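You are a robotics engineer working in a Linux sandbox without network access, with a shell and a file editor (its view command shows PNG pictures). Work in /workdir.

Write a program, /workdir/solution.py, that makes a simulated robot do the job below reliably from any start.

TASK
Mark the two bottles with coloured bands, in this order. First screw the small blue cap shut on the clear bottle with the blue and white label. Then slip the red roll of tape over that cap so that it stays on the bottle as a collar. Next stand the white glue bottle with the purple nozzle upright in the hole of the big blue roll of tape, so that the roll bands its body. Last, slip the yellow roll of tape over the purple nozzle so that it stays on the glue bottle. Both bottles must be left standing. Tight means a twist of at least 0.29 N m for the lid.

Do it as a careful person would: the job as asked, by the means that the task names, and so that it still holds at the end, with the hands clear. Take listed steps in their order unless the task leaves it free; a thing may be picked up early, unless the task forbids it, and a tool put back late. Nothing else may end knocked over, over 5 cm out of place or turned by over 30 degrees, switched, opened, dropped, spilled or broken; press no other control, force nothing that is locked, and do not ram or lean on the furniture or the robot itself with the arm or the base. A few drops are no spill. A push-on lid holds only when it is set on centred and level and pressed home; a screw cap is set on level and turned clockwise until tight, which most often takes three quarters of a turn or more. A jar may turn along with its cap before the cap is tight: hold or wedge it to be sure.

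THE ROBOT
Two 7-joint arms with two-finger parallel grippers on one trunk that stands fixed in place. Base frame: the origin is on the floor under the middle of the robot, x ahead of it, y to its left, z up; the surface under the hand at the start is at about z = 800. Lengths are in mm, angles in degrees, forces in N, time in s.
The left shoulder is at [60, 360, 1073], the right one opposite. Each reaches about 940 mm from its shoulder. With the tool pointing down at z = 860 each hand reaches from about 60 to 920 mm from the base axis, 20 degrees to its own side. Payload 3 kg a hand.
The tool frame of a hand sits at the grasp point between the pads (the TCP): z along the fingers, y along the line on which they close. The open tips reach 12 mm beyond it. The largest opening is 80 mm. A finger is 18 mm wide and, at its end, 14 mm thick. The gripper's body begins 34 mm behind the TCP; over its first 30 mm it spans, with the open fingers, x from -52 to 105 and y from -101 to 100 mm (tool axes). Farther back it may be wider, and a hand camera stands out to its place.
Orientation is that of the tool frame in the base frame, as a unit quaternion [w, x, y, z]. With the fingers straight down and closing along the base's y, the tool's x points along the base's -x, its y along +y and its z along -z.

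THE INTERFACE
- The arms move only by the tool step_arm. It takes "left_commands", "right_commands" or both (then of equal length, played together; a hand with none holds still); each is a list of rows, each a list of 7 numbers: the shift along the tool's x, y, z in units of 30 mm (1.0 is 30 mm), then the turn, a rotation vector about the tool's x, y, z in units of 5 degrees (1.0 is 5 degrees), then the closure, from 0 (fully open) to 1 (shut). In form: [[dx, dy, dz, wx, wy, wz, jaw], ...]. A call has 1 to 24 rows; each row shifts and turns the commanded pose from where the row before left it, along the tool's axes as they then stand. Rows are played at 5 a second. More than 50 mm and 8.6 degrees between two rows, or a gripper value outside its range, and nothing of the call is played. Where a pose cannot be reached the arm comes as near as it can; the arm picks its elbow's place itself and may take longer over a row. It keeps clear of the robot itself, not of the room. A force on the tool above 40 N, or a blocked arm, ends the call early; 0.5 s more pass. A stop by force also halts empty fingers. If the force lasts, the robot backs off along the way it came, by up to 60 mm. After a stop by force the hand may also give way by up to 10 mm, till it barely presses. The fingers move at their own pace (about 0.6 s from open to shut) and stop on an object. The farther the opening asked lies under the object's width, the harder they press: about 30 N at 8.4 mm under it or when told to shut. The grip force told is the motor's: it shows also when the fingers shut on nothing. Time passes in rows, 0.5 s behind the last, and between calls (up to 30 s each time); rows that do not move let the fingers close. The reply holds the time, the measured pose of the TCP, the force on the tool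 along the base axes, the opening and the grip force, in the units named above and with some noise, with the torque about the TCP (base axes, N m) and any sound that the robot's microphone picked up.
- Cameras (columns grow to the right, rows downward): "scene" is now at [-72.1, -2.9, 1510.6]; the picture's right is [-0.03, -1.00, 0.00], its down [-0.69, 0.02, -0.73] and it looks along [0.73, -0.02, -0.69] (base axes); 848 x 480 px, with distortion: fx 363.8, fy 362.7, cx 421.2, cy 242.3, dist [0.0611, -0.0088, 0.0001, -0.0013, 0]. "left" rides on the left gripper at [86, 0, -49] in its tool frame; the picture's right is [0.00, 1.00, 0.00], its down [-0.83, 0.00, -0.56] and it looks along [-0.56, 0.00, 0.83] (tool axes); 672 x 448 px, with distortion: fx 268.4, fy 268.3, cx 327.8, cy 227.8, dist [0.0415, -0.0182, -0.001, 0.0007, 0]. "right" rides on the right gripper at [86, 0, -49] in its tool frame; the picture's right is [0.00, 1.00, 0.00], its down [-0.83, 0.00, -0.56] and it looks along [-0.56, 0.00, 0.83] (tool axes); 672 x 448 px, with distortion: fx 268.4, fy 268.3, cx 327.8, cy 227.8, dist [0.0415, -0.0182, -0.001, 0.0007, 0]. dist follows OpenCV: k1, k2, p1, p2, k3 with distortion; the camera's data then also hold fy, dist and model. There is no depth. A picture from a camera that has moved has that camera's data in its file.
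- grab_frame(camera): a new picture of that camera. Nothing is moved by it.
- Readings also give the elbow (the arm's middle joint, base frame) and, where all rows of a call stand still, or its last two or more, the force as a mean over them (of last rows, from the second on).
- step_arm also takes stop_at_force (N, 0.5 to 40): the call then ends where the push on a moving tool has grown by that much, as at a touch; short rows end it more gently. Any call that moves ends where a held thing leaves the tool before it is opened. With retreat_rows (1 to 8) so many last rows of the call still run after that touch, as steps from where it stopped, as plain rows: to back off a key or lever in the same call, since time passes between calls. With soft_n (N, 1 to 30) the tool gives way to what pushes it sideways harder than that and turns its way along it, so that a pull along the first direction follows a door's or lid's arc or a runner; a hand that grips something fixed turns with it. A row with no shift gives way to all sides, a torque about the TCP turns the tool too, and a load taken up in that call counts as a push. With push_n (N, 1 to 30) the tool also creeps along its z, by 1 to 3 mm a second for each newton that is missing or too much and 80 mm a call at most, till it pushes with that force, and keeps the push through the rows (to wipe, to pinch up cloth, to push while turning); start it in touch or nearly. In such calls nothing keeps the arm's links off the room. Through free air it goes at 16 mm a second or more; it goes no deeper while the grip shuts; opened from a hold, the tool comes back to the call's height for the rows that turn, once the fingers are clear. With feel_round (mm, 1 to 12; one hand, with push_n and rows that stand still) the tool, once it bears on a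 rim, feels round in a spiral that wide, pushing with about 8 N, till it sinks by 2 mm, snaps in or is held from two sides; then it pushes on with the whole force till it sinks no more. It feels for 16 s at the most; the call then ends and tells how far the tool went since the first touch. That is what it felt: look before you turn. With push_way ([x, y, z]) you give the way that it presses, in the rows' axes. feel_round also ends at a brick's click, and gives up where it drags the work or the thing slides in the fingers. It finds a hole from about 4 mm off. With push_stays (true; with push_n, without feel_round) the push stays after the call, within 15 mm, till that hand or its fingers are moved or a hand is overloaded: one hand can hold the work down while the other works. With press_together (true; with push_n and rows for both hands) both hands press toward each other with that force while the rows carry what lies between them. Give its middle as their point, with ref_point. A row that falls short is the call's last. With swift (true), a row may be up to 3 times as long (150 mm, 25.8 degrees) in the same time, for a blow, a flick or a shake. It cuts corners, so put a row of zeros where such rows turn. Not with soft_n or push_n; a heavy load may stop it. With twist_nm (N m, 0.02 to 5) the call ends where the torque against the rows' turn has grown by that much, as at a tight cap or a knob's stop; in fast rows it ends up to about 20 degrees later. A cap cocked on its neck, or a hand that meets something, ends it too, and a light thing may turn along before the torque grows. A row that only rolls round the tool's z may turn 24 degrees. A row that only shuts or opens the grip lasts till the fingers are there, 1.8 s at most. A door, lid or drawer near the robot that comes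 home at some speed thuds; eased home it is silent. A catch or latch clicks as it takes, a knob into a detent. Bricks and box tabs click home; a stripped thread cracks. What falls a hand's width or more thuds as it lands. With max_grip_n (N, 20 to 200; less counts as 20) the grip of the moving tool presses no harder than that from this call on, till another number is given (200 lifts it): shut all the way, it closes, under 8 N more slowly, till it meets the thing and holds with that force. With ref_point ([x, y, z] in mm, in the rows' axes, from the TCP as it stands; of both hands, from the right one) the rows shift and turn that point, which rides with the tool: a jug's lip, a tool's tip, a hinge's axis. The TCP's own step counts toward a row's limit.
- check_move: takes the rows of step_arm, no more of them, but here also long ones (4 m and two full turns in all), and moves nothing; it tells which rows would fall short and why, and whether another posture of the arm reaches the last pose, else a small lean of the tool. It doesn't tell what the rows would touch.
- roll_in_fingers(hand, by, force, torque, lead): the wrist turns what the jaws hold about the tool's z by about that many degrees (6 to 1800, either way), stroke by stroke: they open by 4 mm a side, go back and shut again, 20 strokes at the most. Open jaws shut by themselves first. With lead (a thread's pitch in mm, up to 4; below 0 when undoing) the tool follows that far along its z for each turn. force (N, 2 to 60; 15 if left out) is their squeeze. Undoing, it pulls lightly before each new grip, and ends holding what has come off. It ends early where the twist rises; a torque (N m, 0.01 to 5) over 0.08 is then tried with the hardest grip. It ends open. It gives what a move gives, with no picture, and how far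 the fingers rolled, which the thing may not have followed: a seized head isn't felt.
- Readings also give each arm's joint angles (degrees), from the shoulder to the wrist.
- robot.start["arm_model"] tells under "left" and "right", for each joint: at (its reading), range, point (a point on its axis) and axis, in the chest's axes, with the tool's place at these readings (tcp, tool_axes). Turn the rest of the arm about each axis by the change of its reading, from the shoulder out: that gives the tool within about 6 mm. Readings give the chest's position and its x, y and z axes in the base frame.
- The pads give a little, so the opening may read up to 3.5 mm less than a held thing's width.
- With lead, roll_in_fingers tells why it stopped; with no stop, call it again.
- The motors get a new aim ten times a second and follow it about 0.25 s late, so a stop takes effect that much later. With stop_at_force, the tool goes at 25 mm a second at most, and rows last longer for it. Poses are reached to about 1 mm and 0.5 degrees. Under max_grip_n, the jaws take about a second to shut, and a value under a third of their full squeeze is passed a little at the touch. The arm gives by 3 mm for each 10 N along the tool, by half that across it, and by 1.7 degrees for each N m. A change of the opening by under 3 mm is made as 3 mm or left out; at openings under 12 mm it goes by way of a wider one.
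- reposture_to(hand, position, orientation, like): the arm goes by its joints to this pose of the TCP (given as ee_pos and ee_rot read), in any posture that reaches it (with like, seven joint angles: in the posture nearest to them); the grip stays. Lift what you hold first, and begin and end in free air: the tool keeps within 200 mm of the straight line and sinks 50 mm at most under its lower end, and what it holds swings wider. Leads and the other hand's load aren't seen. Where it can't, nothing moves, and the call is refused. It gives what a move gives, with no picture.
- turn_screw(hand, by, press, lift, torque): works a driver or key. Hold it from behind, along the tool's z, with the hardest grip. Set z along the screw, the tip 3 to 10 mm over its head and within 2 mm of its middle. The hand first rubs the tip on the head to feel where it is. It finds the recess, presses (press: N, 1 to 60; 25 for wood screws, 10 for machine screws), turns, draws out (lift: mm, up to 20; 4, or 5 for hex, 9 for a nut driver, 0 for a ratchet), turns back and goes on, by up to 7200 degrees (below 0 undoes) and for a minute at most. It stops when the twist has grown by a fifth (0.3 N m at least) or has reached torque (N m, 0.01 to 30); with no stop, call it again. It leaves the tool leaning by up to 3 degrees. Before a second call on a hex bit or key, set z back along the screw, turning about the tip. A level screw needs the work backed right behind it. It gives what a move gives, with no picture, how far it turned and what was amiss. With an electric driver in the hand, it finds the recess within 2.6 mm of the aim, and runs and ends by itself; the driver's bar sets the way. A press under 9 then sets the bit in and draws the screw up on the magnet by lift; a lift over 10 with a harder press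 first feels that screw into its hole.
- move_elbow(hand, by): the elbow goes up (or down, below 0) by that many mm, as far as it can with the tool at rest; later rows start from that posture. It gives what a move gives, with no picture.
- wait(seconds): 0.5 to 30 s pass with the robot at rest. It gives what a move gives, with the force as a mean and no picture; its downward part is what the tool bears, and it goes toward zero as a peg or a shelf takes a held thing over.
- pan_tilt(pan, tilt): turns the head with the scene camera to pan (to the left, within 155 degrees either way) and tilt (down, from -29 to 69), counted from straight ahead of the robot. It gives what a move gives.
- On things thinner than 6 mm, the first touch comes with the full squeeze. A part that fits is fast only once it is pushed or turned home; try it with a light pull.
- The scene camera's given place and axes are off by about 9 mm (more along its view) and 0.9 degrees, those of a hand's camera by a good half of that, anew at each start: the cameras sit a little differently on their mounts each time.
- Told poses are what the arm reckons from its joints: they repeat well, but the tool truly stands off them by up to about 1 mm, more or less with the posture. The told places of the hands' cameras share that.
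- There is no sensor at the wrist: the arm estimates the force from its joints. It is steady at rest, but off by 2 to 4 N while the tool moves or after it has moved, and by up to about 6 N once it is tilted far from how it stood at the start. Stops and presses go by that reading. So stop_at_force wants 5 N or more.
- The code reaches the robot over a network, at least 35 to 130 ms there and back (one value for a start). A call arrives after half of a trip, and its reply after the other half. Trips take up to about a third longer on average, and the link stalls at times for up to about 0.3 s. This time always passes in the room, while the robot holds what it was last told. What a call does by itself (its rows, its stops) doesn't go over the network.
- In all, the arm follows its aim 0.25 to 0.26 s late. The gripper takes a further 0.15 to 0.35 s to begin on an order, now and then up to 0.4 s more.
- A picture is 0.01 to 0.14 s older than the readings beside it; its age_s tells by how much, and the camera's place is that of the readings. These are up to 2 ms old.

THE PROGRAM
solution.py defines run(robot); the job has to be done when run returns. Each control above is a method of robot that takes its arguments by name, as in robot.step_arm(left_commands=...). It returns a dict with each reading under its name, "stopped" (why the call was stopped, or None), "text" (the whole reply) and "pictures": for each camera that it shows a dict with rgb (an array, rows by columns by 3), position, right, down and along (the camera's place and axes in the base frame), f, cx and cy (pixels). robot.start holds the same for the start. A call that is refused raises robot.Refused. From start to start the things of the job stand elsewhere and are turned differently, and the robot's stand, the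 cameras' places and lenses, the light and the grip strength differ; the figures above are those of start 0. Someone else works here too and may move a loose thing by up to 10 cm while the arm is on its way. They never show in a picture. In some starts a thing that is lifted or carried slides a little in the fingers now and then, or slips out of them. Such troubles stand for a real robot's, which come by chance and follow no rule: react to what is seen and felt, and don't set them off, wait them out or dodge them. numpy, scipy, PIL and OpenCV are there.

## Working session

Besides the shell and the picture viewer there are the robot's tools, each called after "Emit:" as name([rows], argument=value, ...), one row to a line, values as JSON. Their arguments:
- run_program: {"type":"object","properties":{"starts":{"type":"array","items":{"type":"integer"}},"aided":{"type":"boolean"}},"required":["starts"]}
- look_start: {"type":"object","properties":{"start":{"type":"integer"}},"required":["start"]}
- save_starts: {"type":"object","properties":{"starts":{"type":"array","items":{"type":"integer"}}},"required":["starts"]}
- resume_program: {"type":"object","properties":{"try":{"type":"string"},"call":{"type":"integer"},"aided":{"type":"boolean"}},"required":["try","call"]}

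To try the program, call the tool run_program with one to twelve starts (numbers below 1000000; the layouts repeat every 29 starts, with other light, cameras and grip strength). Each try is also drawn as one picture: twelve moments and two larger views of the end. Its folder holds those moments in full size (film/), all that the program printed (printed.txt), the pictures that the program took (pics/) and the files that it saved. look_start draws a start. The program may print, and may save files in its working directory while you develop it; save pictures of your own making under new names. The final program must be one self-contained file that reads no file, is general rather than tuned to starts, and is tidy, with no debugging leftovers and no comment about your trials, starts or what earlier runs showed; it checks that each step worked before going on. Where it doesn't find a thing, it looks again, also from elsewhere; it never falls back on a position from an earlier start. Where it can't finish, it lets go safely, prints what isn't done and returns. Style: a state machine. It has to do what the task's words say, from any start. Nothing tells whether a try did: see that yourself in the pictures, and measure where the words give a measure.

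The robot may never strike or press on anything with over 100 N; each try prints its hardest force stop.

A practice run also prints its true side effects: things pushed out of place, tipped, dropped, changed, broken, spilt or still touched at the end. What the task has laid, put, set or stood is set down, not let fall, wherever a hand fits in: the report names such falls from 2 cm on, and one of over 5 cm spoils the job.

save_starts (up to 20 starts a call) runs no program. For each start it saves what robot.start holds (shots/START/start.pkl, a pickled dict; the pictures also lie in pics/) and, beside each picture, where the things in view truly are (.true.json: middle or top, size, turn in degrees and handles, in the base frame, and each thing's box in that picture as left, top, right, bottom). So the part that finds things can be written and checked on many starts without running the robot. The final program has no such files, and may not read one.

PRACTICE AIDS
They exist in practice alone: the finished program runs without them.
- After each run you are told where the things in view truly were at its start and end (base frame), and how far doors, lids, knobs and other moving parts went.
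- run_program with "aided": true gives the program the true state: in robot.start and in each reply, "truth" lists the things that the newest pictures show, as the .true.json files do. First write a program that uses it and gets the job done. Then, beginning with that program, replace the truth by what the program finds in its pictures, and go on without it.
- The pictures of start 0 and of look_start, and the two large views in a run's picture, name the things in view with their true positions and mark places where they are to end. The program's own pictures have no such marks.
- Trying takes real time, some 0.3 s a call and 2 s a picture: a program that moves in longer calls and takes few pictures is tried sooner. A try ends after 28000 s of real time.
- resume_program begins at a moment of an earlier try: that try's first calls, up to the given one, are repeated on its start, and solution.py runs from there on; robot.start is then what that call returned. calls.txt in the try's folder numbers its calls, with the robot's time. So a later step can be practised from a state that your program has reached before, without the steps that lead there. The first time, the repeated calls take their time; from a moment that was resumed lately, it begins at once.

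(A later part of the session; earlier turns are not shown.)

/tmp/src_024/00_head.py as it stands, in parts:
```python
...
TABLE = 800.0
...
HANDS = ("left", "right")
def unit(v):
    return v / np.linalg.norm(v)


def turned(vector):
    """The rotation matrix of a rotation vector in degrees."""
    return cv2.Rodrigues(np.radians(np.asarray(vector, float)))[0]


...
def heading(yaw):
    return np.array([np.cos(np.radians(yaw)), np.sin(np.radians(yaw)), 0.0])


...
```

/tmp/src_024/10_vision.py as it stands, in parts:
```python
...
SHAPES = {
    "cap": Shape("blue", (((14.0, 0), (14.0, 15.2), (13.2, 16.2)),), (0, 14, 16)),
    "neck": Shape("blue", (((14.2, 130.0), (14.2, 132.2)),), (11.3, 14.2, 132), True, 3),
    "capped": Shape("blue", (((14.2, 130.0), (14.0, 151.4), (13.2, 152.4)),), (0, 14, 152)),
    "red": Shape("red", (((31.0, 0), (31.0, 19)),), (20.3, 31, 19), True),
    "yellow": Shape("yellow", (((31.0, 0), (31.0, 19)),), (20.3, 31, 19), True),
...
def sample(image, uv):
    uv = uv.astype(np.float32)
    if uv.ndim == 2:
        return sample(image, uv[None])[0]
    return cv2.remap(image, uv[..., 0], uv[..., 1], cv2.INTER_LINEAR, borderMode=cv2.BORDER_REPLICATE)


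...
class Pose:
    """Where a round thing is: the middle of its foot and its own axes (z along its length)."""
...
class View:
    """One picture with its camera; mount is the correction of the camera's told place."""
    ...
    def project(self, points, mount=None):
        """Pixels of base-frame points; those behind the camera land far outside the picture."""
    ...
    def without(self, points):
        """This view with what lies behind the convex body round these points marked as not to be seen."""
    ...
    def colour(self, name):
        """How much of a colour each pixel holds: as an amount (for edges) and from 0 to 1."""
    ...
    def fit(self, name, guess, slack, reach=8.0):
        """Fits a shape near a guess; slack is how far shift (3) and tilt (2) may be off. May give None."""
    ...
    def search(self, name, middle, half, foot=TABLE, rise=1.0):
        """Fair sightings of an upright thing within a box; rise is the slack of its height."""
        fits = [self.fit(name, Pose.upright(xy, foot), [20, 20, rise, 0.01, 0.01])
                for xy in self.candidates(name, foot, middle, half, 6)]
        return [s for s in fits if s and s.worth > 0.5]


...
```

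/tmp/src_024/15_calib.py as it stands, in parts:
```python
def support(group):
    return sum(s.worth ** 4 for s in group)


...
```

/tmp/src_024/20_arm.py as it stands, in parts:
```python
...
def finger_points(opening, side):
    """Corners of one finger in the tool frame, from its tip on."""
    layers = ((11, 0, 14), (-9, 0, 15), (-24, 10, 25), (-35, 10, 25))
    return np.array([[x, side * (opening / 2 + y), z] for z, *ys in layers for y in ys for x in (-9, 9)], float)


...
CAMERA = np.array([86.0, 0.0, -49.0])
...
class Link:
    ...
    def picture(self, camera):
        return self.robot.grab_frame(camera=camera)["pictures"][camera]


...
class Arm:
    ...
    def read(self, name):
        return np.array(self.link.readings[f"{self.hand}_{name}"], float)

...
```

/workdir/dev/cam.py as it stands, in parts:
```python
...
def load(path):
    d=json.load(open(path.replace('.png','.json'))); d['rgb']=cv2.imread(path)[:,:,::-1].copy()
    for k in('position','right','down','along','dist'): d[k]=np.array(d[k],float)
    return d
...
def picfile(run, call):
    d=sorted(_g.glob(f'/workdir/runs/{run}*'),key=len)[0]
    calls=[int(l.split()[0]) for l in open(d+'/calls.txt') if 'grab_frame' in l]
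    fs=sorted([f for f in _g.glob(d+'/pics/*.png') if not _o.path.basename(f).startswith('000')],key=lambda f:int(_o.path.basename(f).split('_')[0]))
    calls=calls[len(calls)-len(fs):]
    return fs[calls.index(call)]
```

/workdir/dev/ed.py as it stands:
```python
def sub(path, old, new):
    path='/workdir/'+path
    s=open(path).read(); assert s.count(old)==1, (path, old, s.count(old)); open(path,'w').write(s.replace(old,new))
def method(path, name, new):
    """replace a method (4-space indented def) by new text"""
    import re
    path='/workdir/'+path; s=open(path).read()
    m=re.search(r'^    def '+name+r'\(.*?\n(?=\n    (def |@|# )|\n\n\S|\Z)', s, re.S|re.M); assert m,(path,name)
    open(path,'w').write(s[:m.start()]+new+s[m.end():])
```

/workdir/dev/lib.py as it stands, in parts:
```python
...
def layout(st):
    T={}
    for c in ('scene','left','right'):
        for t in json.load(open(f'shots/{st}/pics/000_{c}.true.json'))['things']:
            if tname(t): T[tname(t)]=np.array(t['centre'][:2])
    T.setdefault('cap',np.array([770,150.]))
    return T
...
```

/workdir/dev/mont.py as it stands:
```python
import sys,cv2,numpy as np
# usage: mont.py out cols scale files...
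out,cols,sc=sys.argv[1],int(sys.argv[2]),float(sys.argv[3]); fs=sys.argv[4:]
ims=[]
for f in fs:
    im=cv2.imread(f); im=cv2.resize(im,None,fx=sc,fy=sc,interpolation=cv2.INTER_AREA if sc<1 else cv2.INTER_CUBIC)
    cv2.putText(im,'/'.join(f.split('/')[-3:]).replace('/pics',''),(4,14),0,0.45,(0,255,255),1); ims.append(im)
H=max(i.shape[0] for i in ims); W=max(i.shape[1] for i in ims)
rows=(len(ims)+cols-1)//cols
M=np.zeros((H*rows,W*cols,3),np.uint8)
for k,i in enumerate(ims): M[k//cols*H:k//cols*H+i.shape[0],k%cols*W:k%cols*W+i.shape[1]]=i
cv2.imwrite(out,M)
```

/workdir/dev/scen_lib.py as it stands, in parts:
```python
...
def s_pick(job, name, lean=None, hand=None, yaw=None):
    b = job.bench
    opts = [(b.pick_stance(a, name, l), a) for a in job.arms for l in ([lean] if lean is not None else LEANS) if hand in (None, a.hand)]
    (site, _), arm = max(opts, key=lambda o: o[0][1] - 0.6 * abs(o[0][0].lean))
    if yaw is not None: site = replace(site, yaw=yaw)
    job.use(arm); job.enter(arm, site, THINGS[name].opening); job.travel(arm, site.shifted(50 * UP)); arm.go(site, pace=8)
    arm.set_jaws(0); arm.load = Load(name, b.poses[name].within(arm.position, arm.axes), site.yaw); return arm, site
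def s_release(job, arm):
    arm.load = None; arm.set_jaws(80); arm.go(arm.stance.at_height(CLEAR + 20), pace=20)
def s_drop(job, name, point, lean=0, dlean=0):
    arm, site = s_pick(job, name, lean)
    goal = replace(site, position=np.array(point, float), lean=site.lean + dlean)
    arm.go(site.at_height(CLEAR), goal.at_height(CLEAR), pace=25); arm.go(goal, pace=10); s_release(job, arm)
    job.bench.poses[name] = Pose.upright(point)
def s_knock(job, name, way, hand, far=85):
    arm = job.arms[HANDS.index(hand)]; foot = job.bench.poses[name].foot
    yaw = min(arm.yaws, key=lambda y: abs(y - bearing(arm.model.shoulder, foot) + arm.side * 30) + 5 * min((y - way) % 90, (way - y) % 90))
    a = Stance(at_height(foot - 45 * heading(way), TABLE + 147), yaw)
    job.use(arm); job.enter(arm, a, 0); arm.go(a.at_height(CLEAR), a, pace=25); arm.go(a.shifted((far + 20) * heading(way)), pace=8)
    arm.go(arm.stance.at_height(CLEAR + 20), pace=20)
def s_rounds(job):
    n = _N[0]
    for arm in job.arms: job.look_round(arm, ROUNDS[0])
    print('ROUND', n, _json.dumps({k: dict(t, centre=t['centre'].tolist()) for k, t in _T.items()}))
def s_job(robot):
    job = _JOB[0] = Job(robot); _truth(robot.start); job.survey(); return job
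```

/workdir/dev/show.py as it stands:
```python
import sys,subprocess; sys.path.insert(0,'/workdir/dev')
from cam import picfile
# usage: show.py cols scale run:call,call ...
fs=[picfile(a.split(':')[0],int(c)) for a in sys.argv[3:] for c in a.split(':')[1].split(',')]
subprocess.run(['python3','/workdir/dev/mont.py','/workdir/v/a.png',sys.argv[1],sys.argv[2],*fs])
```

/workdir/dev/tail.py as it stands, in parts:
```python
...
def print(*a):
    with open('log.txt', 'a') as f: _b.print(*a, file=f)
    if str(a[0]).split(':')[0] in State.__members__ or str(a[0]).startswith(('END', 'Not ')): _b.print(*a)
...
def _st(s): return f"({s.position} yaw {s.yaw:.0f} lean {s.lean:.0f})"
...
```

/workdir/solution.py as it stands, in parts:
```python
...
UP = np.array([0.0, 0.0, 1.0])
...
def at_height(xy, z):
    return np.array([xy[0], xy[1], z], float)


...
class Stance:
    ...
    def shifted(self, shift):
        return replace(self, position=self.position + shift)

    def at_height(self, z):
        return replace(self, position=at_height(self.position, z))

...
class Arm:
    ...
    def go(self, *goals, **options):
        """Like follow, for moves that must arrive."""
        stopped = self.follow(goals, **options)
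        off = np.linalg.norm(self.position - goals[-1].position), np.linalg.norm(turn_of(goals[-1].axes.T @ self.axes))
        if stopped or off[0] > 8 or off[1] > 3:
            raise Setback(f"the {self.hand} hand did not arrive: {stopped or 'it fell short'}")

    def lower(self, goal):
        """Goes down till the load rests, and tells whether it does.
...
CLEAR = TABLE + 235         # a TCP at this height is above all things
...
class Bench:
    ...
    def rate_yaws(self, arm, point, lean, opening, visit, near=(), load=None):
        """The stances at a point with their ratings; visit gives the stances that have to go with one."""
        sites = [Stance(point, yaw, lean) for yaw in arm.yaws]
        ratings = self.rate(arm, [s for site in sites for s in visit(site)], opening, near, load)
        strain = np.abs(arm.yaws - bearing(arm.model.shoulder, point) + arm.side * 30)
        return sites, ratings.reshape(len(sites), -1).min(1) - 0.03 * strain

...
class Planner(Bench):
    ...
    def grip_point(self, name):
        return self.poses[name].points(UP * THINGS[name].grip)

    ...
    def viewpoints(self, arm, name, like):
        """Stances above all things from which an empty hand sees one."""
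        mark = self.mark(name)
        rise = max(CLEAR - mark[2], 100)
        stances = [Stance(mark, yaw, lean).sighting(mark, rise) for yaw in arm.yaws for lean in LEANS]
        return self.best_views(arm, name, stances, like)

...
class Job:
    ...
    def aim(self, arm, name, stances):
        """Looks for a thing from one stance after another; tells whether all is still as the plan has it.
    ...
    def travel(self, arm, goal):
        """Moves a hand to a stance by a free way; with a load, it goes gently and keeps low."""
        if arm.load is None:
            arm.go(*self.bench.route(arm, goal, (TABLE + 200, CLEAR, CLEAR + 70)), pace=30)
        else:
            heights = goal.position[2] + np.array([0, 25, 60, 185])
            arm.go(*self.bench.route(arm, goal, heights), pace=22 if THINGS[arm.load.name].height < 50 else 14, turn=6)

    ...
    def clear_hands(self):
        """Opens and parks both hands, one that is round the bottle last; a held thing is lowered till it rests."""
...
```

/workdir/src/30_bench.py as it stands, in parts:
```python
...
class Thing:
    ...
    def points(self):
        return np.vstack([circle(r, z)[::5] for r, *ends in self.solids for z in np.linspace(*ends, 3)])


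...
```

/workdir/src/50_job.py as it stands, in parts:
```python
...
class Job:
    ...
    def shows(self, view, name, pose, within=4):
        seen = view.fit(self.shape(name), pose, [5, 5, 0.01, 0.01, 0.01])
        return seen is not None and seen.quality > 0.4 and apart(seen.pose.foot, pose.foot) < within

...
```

```bash
cd /workdir && for s in 37 39 41 44 46; do echo == $s; grep -c "SLID\|left the tool" runs/024_start$s/log.txt; grep "t=.*\(FETCH\|TURN\|VERIFY\)" runs/024_start$s/log.txt | tr '\n' ' '; echo; grep "plan " runs/024_start$s/log.txt | cut -c1-110; done; python3 - <<'E'
import os; os.chdir('/workdir'); exec(open('dev/lib.py').read())
for s in (8,10,12): print(s,layout(s))
E
```

```text
== 37
0
#31 t=51 FETCH #54 t=99 VERIFY #65 t=121 TURN #121 t=218 FETCH #142 t=250 VERIFY #144 t=252 FETCH #168 t=288 VERIFY #172 t=292 FETCH #197 t=336 VERIFY 
    plan cap None ('left', '([769.5 200.9 816. ] yaw 75 lean -45)')
    plan ('right', '([734.3 136.2 893. ] yaw 90 lean 75)', '([734.3 136.2 951. ] yaw -60 lean 0)', 60)
    plan red None ('left', '([798.6 438.2 816. ] yaw -30 lean 0)')
    plan glue None ('right', '([ 852.1 -201.2  947. ] yaw 45 lean 45)')
    plan yellow None ('right', '([ 899.  -478.3  816. ] yaw 135 lean -45)')
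== 39
0
#31 t=47 FETCH #58 t=106 VERIFY #67 t=123 TURN #117 t=205 FETCH #137 t=235 VERIFY #139 t=237 FETCH #163 t=271 VERIFY #167 t=274 FETCH #175 t=286 FETCH #181 t=296 FETCH #204 t=336 VERIFY 
    plan cap None ('left', '([669.6 200.6 816. ] yaw 60 lean 0)')
    plan ('left', '([706.7  77.6 893. ] yaw -105 lean 75)', '([706.7  77.6 951. ] yaw 105 lean 0)', 60)
    plan red None ('left', '([674.4 289.2 816. ] yaw -30 lean 0)')
    plan glue None ('right', '([ 720.  -248.9  947. ] yaw 45 lean 0)')
    plan yellow None ('right', '([ 609.6 -483.7  816. ] yaw 60 lean 30)')
    plan yellow None ('right', '([ 609.8 -483.6  816. ] yaw 60 lean 30)')
    plan yellow None ('right', '([ 672.8 -486.5  816. ] yaw -30 lean 30)')
== 41
0
#31 t=50 FETCH #56 t=106 VERIFY #67 t=125 TURN #115 t=209 FETCH #138 t=246 VERIFY #140 t=248 FETCH #163 t=290 VERIFY #167 t=294 FETCH #189 t=330 VERIFY 
    plan cap None ('left', '([670.9 251.4 816. ] yaw -60 lean 0)')
    plan ('left', '([669.2 101.7 893. ] yaw -75 lean 75)', '([669.2 101.7 951. ] yaw 135 lean 0)', 60)
    plan red None ('left', '([736.8 568.4 816. ] yaw -15 lean 0)')
    plan glue None ('right', '([815.8 -70.  947. ] yaw 180 lean -15)')
    plan yellow None ('right', '([ 738.8 -243.8  816. ] yaw 60 lean 30)')
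== 44
0
#31 t=48 FETCH #56 t=100 VERIFY #58 t=102 FETCH #76 t=131 VERIFY #85 t=148 TURN #132 t=227 FETCH #150 t=253 VERIFY #152 t=255 FETCH #174 t=288 VERIFY #176 t=289 FETCH #201 t=331 VERIFY #205 t=334 FETCH #230 t=374 VERIFY 
    plan cap None ('left', '([720.3 250.1 816. ] yaw -30 lean 15)')
    plan None
    plan bottle [690. -20. 800.] ('left', '([791.9 169.9 951. ] yaw -105 lean 0)')
    plan bottle [690. -20. 800.] ('left', '([791.9 169.9 951. ] yaw -105 lean 0)')
    plan ('left', '([690. -20. 893.] yaw -75 lean 75)', '([690. -20. 951.] yaw 135 lean 0)', 60)
    plan bottle [791.9 169.9 800. ] ('left', '([683.5 -16.9 951. ] yaw -60 lean 0)')
    plan bottle [791.9 169.9 800. ] ('left', '([683.5 -16.9 951. ] yaw -60 lean 0)')
    plan red None ('left', '([670.4 382.  816. ] yaw -30 lean 0)')
    plan glue None ('right', '([ 850.  -261.2  947. ] yaw 30 lean 30)')
    plan yellow None ('right', '([ 725.  -341.8  816. ] yaw 30 lean 30)')
== 46
0
#31 t=53 FETCH #56 t=108 VERIFY #58 t=110 FETCH #78 t=143 VERIFY #89 t=163 TURN #146 t=265 FETCH #164 t=292 VERIFY #166 t=294 FETCH #190 t=334 VERIFY #192 t=336 FETCH #217 t=382 VERIFY #221 t=386 FETCH #245 t=429 VERIFY 
    plan cap None ('left', '([669.3 250.3 816. ] yaw -45 lean -15)')
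    plan None
    plan bottle [640.   0. 800.] ('left', '([814.4  48.2 951. ] yaw -195 lean -15)')
    plan bottle [640.   0. 800.] ('left', '([814.4  48.2 951. ] yaw -195 lean -15)')
    plan ('left', '([640.   0. 893.] yaw -75 lean 75)', '([640.   0. 951.] yaw 135 lean 0)', 60)
    plan bottle [814.4  48.2 800. ] ('left', '([638.8  -0.8 951. ] yaw -60 lean 15)')
    plan bottle [814.4  48.2 800. ] ('left', '([638.8  -0.8 951. ] yaw -60 lean 15)')
    plan red None ('left', '([751.8 533.5 816. ] yaw -90 lean -15)')
    plan glue None ('right', '([ 731.6 -102.4  947. ] yaw 45 lean 15)')
    plan yellow None ('right', '([ 629.8 -434.6  816. ] yaw 75 lean 30)')
8 {'bottle': array([735., 137.]), 'red': array([799., 437.]), 'glue': array([ 854., -201.]), 'big': array([861.,  24.]), 'yellow': array([ 900., -478.]), 'cap': array([770., 200.])}
10 {'bottle': array([707.,  78.]), 'red': array([675., 289.]), 'glue': array([ 721., -248.]), 'big': array([654., -62.]), 'yellow': array([ 610., -483.]), 'cap': array([670., 200.])}
12 {'bottle': array([668., 102.]), 'red': array([735., 566.]), 'glue': array([817., -70.]), 'big': array([ 696., -104.]), 'yellow': array([ 739., -244.]), 'cap': array([670., 250.])}
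```

```bash
cd /workdir && cat > dev/scen.py <<'E'
def run(robot):
    job = s_job(robot); b = job.bench
    arm, site = s_pick(job, 'bottle', 0, 'left', -15)
    goal = replace(site, yaw=-105)
    arm.go(site.shifted(22 * UP), goal.shifted(22 * UP), pace=14); arm.lower(goal.shifted(-10 * UP)); s_release(job, arm)
    s_drop(job, 'yellow', b.poses['big'].foot + [-20, -66, 50])
    s_drop(job, 'red', b.poses['red'].foot + [0, 40, 33], 45, -90)
    s_knock(job, 'glue', -110, 'right')
    s_rounds(job); job.clear_hands()
E
cat src/*.py dev/tail.py dev/scen_lib.py dev/scen.py > solution.py; python3 -c "import solution"
```

```text
(no output)
```

Emit:
resume_program(try="024_start39", call=117, aided=true)

```text
start 39: the program crashed; ended at 321 s after 55 calls; force stops 0; side effects: none; picture: runs/026_start39/film.png
truly, at the start (base frame, mm): alcohol bottle middle [707.0, 78.0, 874.0], turned 118.0 degrees; insulating tape middle [675.0, 289.0, 809.0], turned 30.0 degrees; glue bottle middle [721.0, -248.0, 887.0], turned 91.0 degrees; masking tape middle [654.0, -62.0, 812.0], turned 68.0 degrees; insulating tape middle [610.0, -483.0, 809.0], turned -115.0 degrees; lid middle [670.0, 200.0, 808.0], turned -90.0 degrees
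truly, at the end (base frame, mm): alcohol bottle middle [707.0, 79.0, 874.0], turned 17.0 degrees; insulating tape middle [675.0, 289.0, 809.0], turned 30.0 degrees; glue bottle middle [721.0, -248.0, 887.0], turned 91.0 degrees; masking tape middle [654.0, -62.0, 812.0], turned 68.0 degrees; insulating tape middle [631.0, -141.0, 822.0], turned -118.0 degrees
truly, parts that move: arming switch slides from 0 (shut) to 10 (open) mm: 0 at the start, 0 to 0 on the way, 0 at the end; beeper switch slides from 0 (shut) to 10 (open) mm: 0 at the start, 0 to 0 on the way, 0 at the end; pitch stick turns from -26 (shut) to 26 (open) degrees: 0 at the start, 0 to 0 on the way, 0 at the end; throttle stick turns from -26 (shut) to 26 (open) degrees: -26 at the start, -26 to -26 on the way, -26 at the end; radio power switch slides from 0 (shut) to 10 (open) mm: 0 at the start, 0 to 0 on the way, 0 at the end; flight camera turns from 0 (shut) to 50 (open) degrees: 17 at the start, 17 to 17 on the way, 17 at the end; tail tricopter motor turns from 0 (shut) to 360 (open) degrees: -0 at the start, -0 to -0 on the way, -0 at the end; right tricopter motor turns from 0 (shut) to 360 (open) degrees: -0 at the start, -0 to -0 on the way, -0 at the end
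Traceback (most recent call last):
  File "solution.py", line 1601, in run
    s_drop(job, 'red', b.poses['red'].foot + [0, 40, 33], 45, -90)
    ~~~~~~^^^^^^^^^^^^^^^^^^^^^^^^^^^^^^^^^^^^^^^^^^^^^^^^^^^^^^^^
  File "solution.py", line 1579, in s_drop
    arm, site = s_pick(job, name, lean)
                ~~~~~~^^^^^^^^^^^^^^^^^
  File "solution.py", line 1574, in s_pick
    job.use(arm); job.enter(arm, site, THINGS[name].opening); job.travel(arm, site.shifted(50 * UP)); arm.go(site, pace=8)
                  ~~~~~~~~~^^^^^^^^^^^^^^^^^^^^^^^^^^^^^^^^^
  File "solution.py", line 1362, in enter
    arm.reposture(arm.gate(goal))
    ~~~~~~~~~~~~~^^^^^^^^^^^^^^^^
  File "solution.py", line 626, in reposture
    self.link.call("reposture_to", hand=self.hand, position=goal.position.tolist(),
    ~~~~~~~~~~~~~~^^^^^^^^^^^^^^^^^^^^^^^^^^^^^^^^^^^^^^^^^^^^^^^^^^^^^^^^^^^^^^^^^
  File "solution.py", line 1497, in _c
    r = _call(self, control, **k); _truth(r)
  File "solution.py", line 462, in call
    raise Setback(f"{control} was refused: {refusal}") from None
<run_path>.Setback: reposture_to was refused: it found no way there; nothing moved
```

```bash
cd /workdir && tail -8 runs/026_start39/log.txt | cut -c1-150; cat > dev/scen.py <<'E'
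def run(robot):
    job = s_job(robot); b = job.bench
    s_drop(job, 'yellow', b.poses['big'].foot + [-15, -52, 48])
    s_drop(job, 'red', b.poses['red'].foot + [0, 40, 33], 30, -90)
    s_knock(job, 'glue', -110, 'right')
    s_knock(job, 'bottle', 50, 'left')
    s_rounds(job); job.clear_hands()
E
cat src/*.py dev/tail.py dev/scen_lib.py dev/scen.py > solution.py; python3 -c "import solution"
```

```text
      #37 HELD bottle true-believed [ 0.2  0.5 -2.6] tilt 0 w 26.6
      #37 TRUE cap [707.  78. 943.] -> [706.  78. 965.] tilt 0
      #38 TRUE cap [706.  78. 965.] -> [707.  78. 944.] tilt 0
      #38 stop at [707.2, 78.4, 952.2] 
      #39 stop at [706.6, 78.4, 952.2] 
    #39 LOWER bottle pushes 2 ends 1.2 force [1.6 2.  0.1]
      #48 HELD yellow true-believed [ 0.8 -0.8 -0.2] tilt 1 w 61.1
      #51 TRUE yellow [ 634. -129.  843.] -> [ 631. -141.  822.] tilt 27
```

Emit:
resume_program(try="024_start39", call=117, aided=true)

```text
start 39: the program crashed; ended at 307 s after 47 calls; force stops 0; side effects: none; picture: runs/027_start39/film.png
truly, at the start (base frame, mm): alcohol bottle middle [707.0, 78.0, 874.0], turned 118.0 degrees; insulating tape middle [675.0, 289.0, 809.0], turned 30.0 degrees; glue bottle middle [721.0, -248.0, 887.0], turned 91.0 degrees; masking tape middle [654.0, -62.0, 812.0], turned 68.0 degrees; insulating tape middle [610.0, -483.0, 809.0], turned -115.0 degrees; lid middle [670.0, 200.0, 808.0], turned -90.0 degrees
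truly, at the end (base frame, mm): alcohol bottle middle [707.0, 78.0, 874.0], turned 107.0 degrees; insulating tape middle [738.0, 286.0, 809.0], turned 28.0 degrees; glue bottle middle [721.0, -248.0, 887.0], turned 91.0 degrees; masking tape middle [654.0, -62.0, 812.0], turned 68.0 degrees; insulating tape middle [632.0, -144.0, 821.0], turned -114.0 degrees; lid middle [707.0, 78.0, 943.0], turned -116.0 degrees; arming switch middle [879.0, 320.0, 840.0], slid to 0.0 (shut 0.0, open 10.0); beeper switch middle [879.0, 410.0, 840.0], slid to 0.0 (shut 0.0, open 10.0); pitch stick middle [923.0, 317.0, 851.0], turned to 0.0 degrees (shut -26.0, open 26.0); throttle stick middle [914.0, 403.0, 849.0], turned to -26.0 degrees (shut -26.0, open 26.0); radio power switch middle [927.0, 365.0, 840.0], slid to 0.0 (shut 0.0, open 10.0); radio transmitter middle [919.0, 360.0, 818.0], turned -90.0 degrees; circuit board middle [865.0, 530.0, 804.0], turned -90.0 degrees; flight battery middle [885.0, 100.0, 814.0], turned -90.0 degrees; stubby screwdriver middle [760.0, 620.0, 816.0], turned -110.0 degrees; marker pen middle [630.0, 660.0, 809.0], turned -80.0 degrees
truly, parts that move: arming switch slides from 0 (shut) to 10 (open) mm: 0 at the start, 0 to 0 on the way, 0 at the end; beeper switch slides from 0 (shut) to 10 (open) mm: 0 at the start, 0 to 0 on the way, 0 at the end; pitch stick turns from -26 (shut) to 26 (open) degrees: 0 at the start, 0 to 0 on the way, 0 at the end; throttle stick turns from -26 (shut) to 26 (open) degrees: -26 at the start, -26 to -26 on the way, -26 at the end; radio power switch slides from 0 (shut) to 10 (open) mm: 0 at the start, 0 to 0 on the way, 0 at the end; flight camera turns from 0 (shut) to 50 (open) degrees: 17 at the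 start, 17 to 17 on the way, 17 at the end; tail tricopter motor turns from 0 (shut) to 360 (open) degrees: -0 at the start, -0 to -0 on the way, -0 at the end; right tricopter motor turns from 0 (shut) to 360 (open) degrees: -0 at the start, -0 to -0 on the way, -0 at the end
Traceback (most recent call last):
  File "solution.py", line 1598, in run
    s_drop(job, 'red', b.poses['red'].foot + [0, 40, 33], 30, -90)
    ~~~~~~^^^^^^^^^^^^^^^^^^^^^^^^^^^^^^^^^^^^^^^^^^^^^^^^^^^^^^^^
  File "solution.py", line 1581, in s_drop
    arm.go(site.at_height(CLEAR), goal.at_height(CLEAR), pace=25); arm.go(goal, pace=10); s_release(job, arm)
    ~~~~~~^^^^^^^^^^^^^^^^^^^^^^^^^^^^^^^^^^^^^^^^^^^^^^^^^^^^^^^
  File "solution.py", line 594, in go
    raise Setback(f"the {self.hand} hand did not arrive: {stopped or 'it fell short'}")
<run_path>.Setback: the left hand did not arrive: it fell short
```

```bash
cd /workdir && python3 - <<'E'
import sys; sys.path.insert(0,'dev')
from ed import *
sub('dev/scen_lib.py',"job.travel(arm, site.shifted(50 * UP)); arm.go(site, pace=8)\n","job.travel(arm, site.shifted(40 * UP))\n    if not job.aim(arm, name, b.viewpoints(arm, name, site)): return s_pick(job, name, lean, hand, yaw)\n    site = replace(site, position=b.grip_point(name)); job.travel(arm, site.shifted(40 * UP)); arm.go(site, pace=8)\n")
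sub('dev/scen_lib.py',"    goal = replace(site, position=np.array(point, float), lean=site.lean + dlean)\n","    ss, rr = job.bench.rate_yaws(arm, np.array(point, float), site.lean + dlean, 80, lambda s: [s, s.at_height(CLEAR + 20)], list(job.bench.poses)); goal = ss[np.argmax(rr)]; print('drop', _st(goal), rr.max())\n")
E
cat src/*.py dev/tail.py dev/scen_lib.py dev/scen.py > solution.py; python3 -c "import solution"
```

```text
(no output)
```

Emit:
resume_program(try="024_start39", call=117, aided=true)

```text
start 39: the program ran to its end; ended at 418 s after 108 calls; force stops 0; side effects: insulating tape tipped; alcohol tipped; glue bottle tipped; alcohol was pushed out of place; picture: runs/028_start39/film.png
truly, at the start (base frame, mm): alcohol bottle middle [707.0, 78.0, 874.0], turned 118.0 degrees; insulating tape middle [675.0, 289.0, 809.0], turned 30.0 degrees; glue bottle middle [721.0, -248.0, 887.0], turned 91.0 degrees; masking tape middle [654.0, -62.0, 812.0], turned 68.0 degrees; insulating tape middle [610.0, -483.0, 809.0], turned -115.0 degrees; lid middle [670.0, 200.0, 808.0], turned -90.0 degrees
truly, at the end (base frame, mm): alcohol bottle middle [750.0, 167.0, 828.0], turned 142.0 degrees; insulating tape middle [680.0, 334.0, 831.0], turned -15.0 degrees; glue bottle middle [636.0, -292.0, 821.0], turned 123.0 degrees; masking tape middle [654.0, -62.0, 812.0], turned 68.0 degrees; insulating tape middle [628.0, -151.0, 809.0], turned -55.0 degrees
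truly, parts that move: arming switch slides from 0 (shut) to 10 (open) mm: 0 at the start, 0 to 0 on the way, 0 at the end; beeper switch slides from 0 (shut) to 10 (open) mm: 0 at the start, 0 to 0 on the way, 0 at the end; pitch stick turns from -26 (shut) to 26 (open) degrees: 0 at the start, 0 to 0 on the way, 0 at the end; throttle stick turns from -26 (shut) to 26 (open) degrees: -26 at the start, -26 to -26 on the way, -26 at the end; radio power switch slides from 0 (shut) to 10 (open) mm: 0 at the start, 0 to 0 on the way, 0 at the end; flight camera turns from 0 (shut) to 50 (open) degrees: 17 at the start, 17 to 17 on the way, 17 at the end; tail tricopter motor turns from 0 (shut) to 360 (open) degrees: -0 at the start, -0 to -0 on the way, -0 at the end; right tricopter motor turns from 0 (shut) to 360 (open) degrees: -0 at the start, -0 to -0 on the way, -0 at the end
```

```bash
cd /workdir && grep "ROUND\|TRUE" runs/028_start39/log.txt | cut -c1-900; python3 dev/show.py 3 0.85 028_start39:$(grep grab_frame runs/028_start39/calls.txt | tail -14 | awk '{print $1}' | sed -n '1p;4p;7p;8p;11p;14p' | paste -sd,)
```

```text
      #42 TRUE yellow [ 638. -115.  842.] -> [ 628. -151.  809.] tilt 0
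      #47 TRUE red [675. 289. 809.] -> [738. 286. 809.] tilt 0
      #63 TRUE red [676. 334. 831.] -> [680. 334. 831.] tilt 90
      #69 TRUE glue [ 721. -248.  887.] -> [ 636. -292.  821.] tilt 90
      #75 TRUE bottle [707.  78. 874.] -> [759. 160. 828.] tilt 90
      #75 TRUE cap [707.  78. 943.] -> [802. 214. 828.] tilt 90
      #76 TRUE bottle [759. 160. 828.] -> [750. 167. 828.] tilt 90
      #76 TRUE cap [802. 214. 828.] -> [793. 221. 828.] tilt 90
ROUND 76 {"bottle": {"name": "alcohol bottle", "centre": [750.0, 167.0, 828.0], "size": [56.0, 56.0, 148.0], "yaw": 142.0, "tilt": 90, "foot_top_z": [795.0, 861.0]}, "red": {"name": "insulating tape", "centre": [680.0, 334.0, 831.0], "size": [62.0, 62.0, 19.0], "yaw": -15.0, "tilt": 90, "foot_top_z": [788.0, 875.0]}, "glue": {"name": "glue bottle", "centre": [636.0, -292.0, 821.0], "size": [66.0, 42.0, 175.0], "yaw": 123.0, "tilt": 90, "foot_top_z": [798.0, 843.0]}, "big": {"name": "masking tape", "centre": [654.0, -62.0, 812.0], "size": [112.0, 112.0, 25.0], "yaw": 68.0, "tilt": 0, "foot_top_z": [800.0, 825.0]}, "yellow": {"name": "insulating tape", "centre": [628.0, -151.0, 809.0], "size": [62.0, 62.0, 19.0], "yaw": -55.0, "tilt": 0, "foot_top_z": [800.0, 819.0]}, "cap": {"name": "lid", "centre": [793.0, 221.0, 828.0], "size": [28.0, 28.0, 16.0], "yaw": 142.0, "tilt": 90, "foot_top_z":
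```

View /workdir/v/a.png

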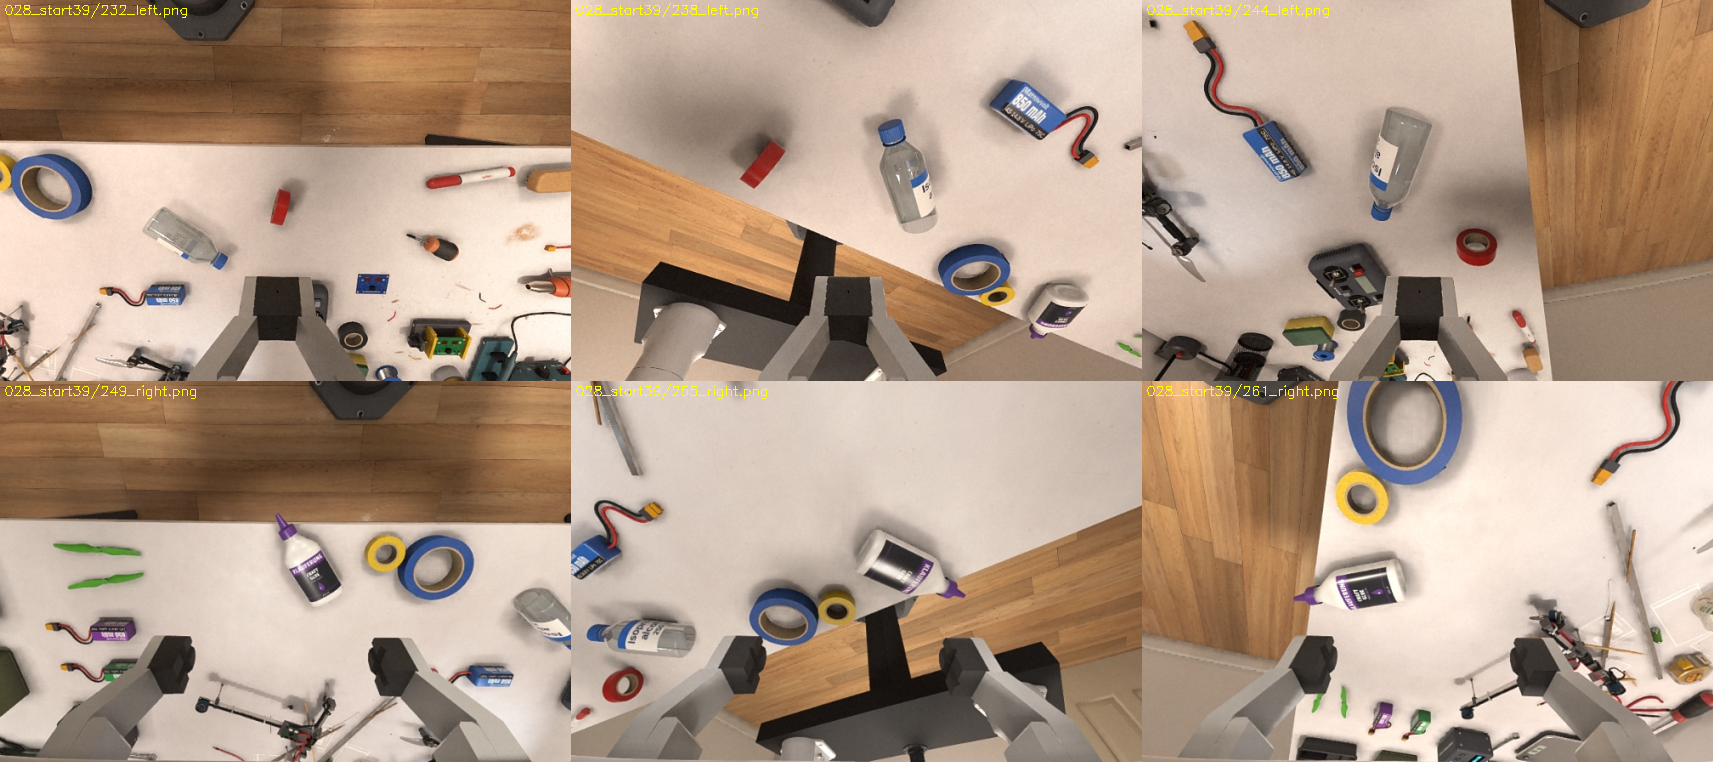

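```bash
cd /workdir && cat > dev/loc.py <<'E'
from scipy.ndimage import gaussian_filter
SLANTS = [turned(tilt * heading(yaw)) for tilt, count in ((0, 1), (30, 6), (60, 10), (90, 12))
          for yaw in np.arange(count) * 360 / count]


def blobs(views, shape, near, count):
    """The spots in space, within 300 mm of a point, where most pictures show a shape's colour."""
    ticks = np.arange(-300, 301, 6.0)
    cells = np.stack(np.meshgrid(near[0] + ticks, near[1] + ticks, TABLE + np.arange(3, 165, 6), indexing="ij"), -1)
    shown, coloured = 2.0, 0.0
    for view in views:
        uv = view.project(cells.reshape(len(ticks), -1, 3))
        shown += view.shows(uv)
        coloured += view.shows(uv) * sample(view.colour(shape.colour)[1], uv)
    solid = ((coloured / shown) ** 3).reshape(cells.shape[:3])
    score = gaussian_filter(solid, shape.face[1] / 10, mode="constant")
    spots = []
    for _ in range(count):
        spots.append(cells[np.unravel_index(np.argmax(score), score.shape)])
        score[np.linalg.norm(cells - spots[-1], axis=3) < 45] = 0
    return spots


def settle(views, name, pose, slacks):
    """Fits a shape to one picture after another; gives the last round's sightings."""
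    for slack in slacks:
        group = []
        for view in views:
            seen = view.fit(name, pose, slack)
            if seen and seen.worth > 0.3:
                pose = seen.pose
                group.append(seen)
    return group


def locate(views, name, near):
    """The sightings of a thing that may lie at any slant, or on top of something."""
    shape = SHAPES[name]
    middle = np.mean([height for _, height in shape.pieces[0]])
    trials = []
    for spot in blobs(views, shape, near, 5):
        close = sorted((view for view in views if view.shows(view.project(spot[None]), 30)[0]),
                       key=lambda view: np.linalg.norm(view.picture["position"] - spot))
        for axes in SLANTS:
            group = settle(close[:3], name, Pose(spot - middle * axes[:, 2], axes), [[5, 5, 5, 12, 12]])
            trials.append((support(group), group, close))
    trials.sort(key=lambda t: -t[0])
    out = [settle(close, name, group[-1].pose, [[2, 2, 2, 4, 4], [.5, .5, .5, 1, 1], [.1] * 5]) for _, group, close in trials[:8] if group]
    return out, trials
E
cat > dev/t14.py <<'E'
import os; os.environ['OMP_NUM_THREADS']='1'; os.environ['OPENBLAS_NUM_THREADS']='1'
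exec(open('dev/lib.py').read()); exec(open('dev/loc.py').read())
import re
from cam import picfile
tc=np.array([[0,1,0],[-0.83,0,-0.56],[-0.56,0,0.83]]); tc/=np.linalg.norm(tc,axis=1)[:,None]
def mk(f,mount,op=80):
    p=load(f); v=View(p,mount); cam=np.array([p['right'],p['down'],p['along']]); axes=cam.T@tc; pos=p['position']-axes@CAMERA
    for side in (-1,1):
        c=finger_points(op,side)@axes.T+pos; v=v.without(c[:8]).without(c[4:])
    return v
def views_of(run,after,n,ops=(80,80)):
    L=open(f'runs/{run}/log.txt').read()
    m=re.search(r"\[array\(\[(.*?)\]\), array\(\[(.*?)\]\)\]",L); mounts={h:np.array([float(x) for x in m.group(i+1).split(',')]) for i,h in enumerate(HANDS)}
    calls=[int(l.split()[0]) for l in open(f'runs/{run}/calls.txt') if 'grab_frame' in l]
    fs=[picfile(run,c) for c in [c for c in calls if c>after][:n]]
    return [mk(f,mounts['left' if 'left' in f else 'right'],ops['right' in f]) for f in fs]
if __name__=='__main__':
  for run,after,n,ops,things in (('028_start39',117+76,14,(0,80),(('capped',(707,78),(793,221,828),(43,54,0)),('red',(700,300),(680,334,831),(.26,.97,0)),('glue',(721,-248),None,None),('yellow',(640,-100),(628,-151,809),(0,0,1)))),
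      ('024_start32',164,14,(80,80),(('capped',(701,65),(701,66,937),(24,20,62)),)),('019_start34',218,12,(80,80),(('glue',(754,-61),None,None),))):
    V=views_of(run,after,n,ops)
    for name,near,c,ax in things:
        t=time.time(); out,tr=locate(V,name,near); print(run,name,f'{time.time()-t:.1f}s',c,ax and unit(np.array(ax))*100, np.array(blobs(V,SHAPES[name],near,5)).round().astype(int).tolist())
        for g in sorted(out,key=lambda g:-support(g))[:5]:
            if g: p=g[-1].pose; print('   ',len(g),f'{support(g):.2f}',p.points(UP*{'capped':143.5,'glue':87}.get(name,9.5)),p.axes[:,2]*100,f'{p.tilt:.0f}')
E
python3 dev/t14.py
```

```text
028_start39 capped 3.8s (793, 221, 828) [62.3 78.2  0. ] [[893, 78, 821], [701, -72, 821], [689, -24, 821], [605, -60, 821], [791, 222, 833]]
    9 3.18 [792.1 220.2 827.5] [61.2 79.  -4.4] 93
    9 3.15 [792.1 220.2 827.5] [61.1 79.1 -3.7] 92
    6 1.07 [789.3 216.9 831.1] [-49.8 -62.   60.7] 53
    9 0.96 [793.3 218.  829.9] [ 82.1 -54.4  17.6] 80
    9 0.71 [793.  218.2 829.9] [ 80.1 -57.2  17.3] 80
028_start39 red 3.7s (680, 334, 831) [25.9 96.6  0. ] [[682, 336, 845], [700, 336, 803], [652, 336, 809], [724, 318, 839], [640, 348, 857]]
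    7 4.58 [679.  334.5 830.7] [25.7 96.6  0.7] 90
    7 4.57 [679.  334.5 830.7] [25.7 96.6  0.7] 90
    7 4.57 [679.  334.5 830.7] [25.7 96.6  0.7] 90
    7 4.57 [679.  334.5 830.8] [25.7 96.6  0.6] 90
    7 4.54 [679.  334.5 830.8] [25.7 96.6  0.7] 90
028_start39 glue 4.0s None None [[583, -326, 827], [637, -272, 839], [685, -260, 845], [775, -536, 857], [655, -314, 833]]
    5 2.14 [ 636.5 -290.7  820.6] [-83.7 -54.7   0.3] 90
    5 2.14 [ 636.5 -290.5  821.5] [-83.6 -54.9  -1. ] 91
    5 2.14 [ 636.4 -289.9  822.7] [-83.2 -55.4  -2.4] 91
    4 1.27 [ 636.  -292.3  838.8] [-82.1 -52.6 -22.4] 103
    5 0.68 [ 630.9 -295.5  798.9] [-77.7 -48.7  39.8] 67
028_start39 yellow 4.3s (628, -151, 809) [  0.   0. 100.] [[640, -154, 821], [598, -136, 821], [604, -178, 803], [634, -112, 839], [646, -196, 803]]
    8 5.81 [ 627.8 -151.2  809.9] [ -0.5  -0.4 100. ] 0
    8 5.80 [ 627.8 -151.2  809.9] [ -0.6  -0.4 100. ] 0
    8 5.80 [ 627.8 -151.2  809.9] [ -0.6  -0.4 100. ] 0
    8 5.80 [ 627.7 -151.2  809.9] [ -0.5  -0.4 100. ] 0
    8 5.78 [ 627.8 -151.2  809.9] [ -0.6  -0.4 100. ] 0
024_start32 capped 3.8s (701, 66, 937) [34.6 28.8 89.3] [[785, -169, 815], [701, 65, 935], [893, 23, 821], [791, -217, 821], [821, -139, 821]]
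    7 3.15 [701.   65.1 936.7] [25.9 28.2 92.4] 22
    7 2.80 [701.2  65.1 936.6] [28.9 27.7 91.6] 24
    7 2.61 [701.3  65.1 936.6] [29.  28.  91.5] 24
    7 2.59 [701.3  65.1 936.7] [28.8 28.6 91.4] 24
    7 2.46 [701.3  65.1 936.6] [30.1 27.8 91.2] 24
019_start34 glue 3.8s None None [[814, -187, 851], [832, -163, 815], [790, -193, 893], [724, -229, 953], [832, -223, 827]]
    5 4.32 [ 789.5 -126.6  847.3] [ 41.3 -91.1  -2. ] 91
    5 4.29 [ 788.6 -126.9  848.6] [ 42.6 -90.4  -4.1] 92
    5 4.29 [ 788.5 -126.8  848.5] [ 42.7 -90.3  -4. ] 92
    5 4.23 [ 790.5 -126.3  846. ] [ 39.7 -91.8   0.2] 90
    5 2.64 [ 779.3 -136.   866.2] [ 55.9 -78.  -28.1] 106
```

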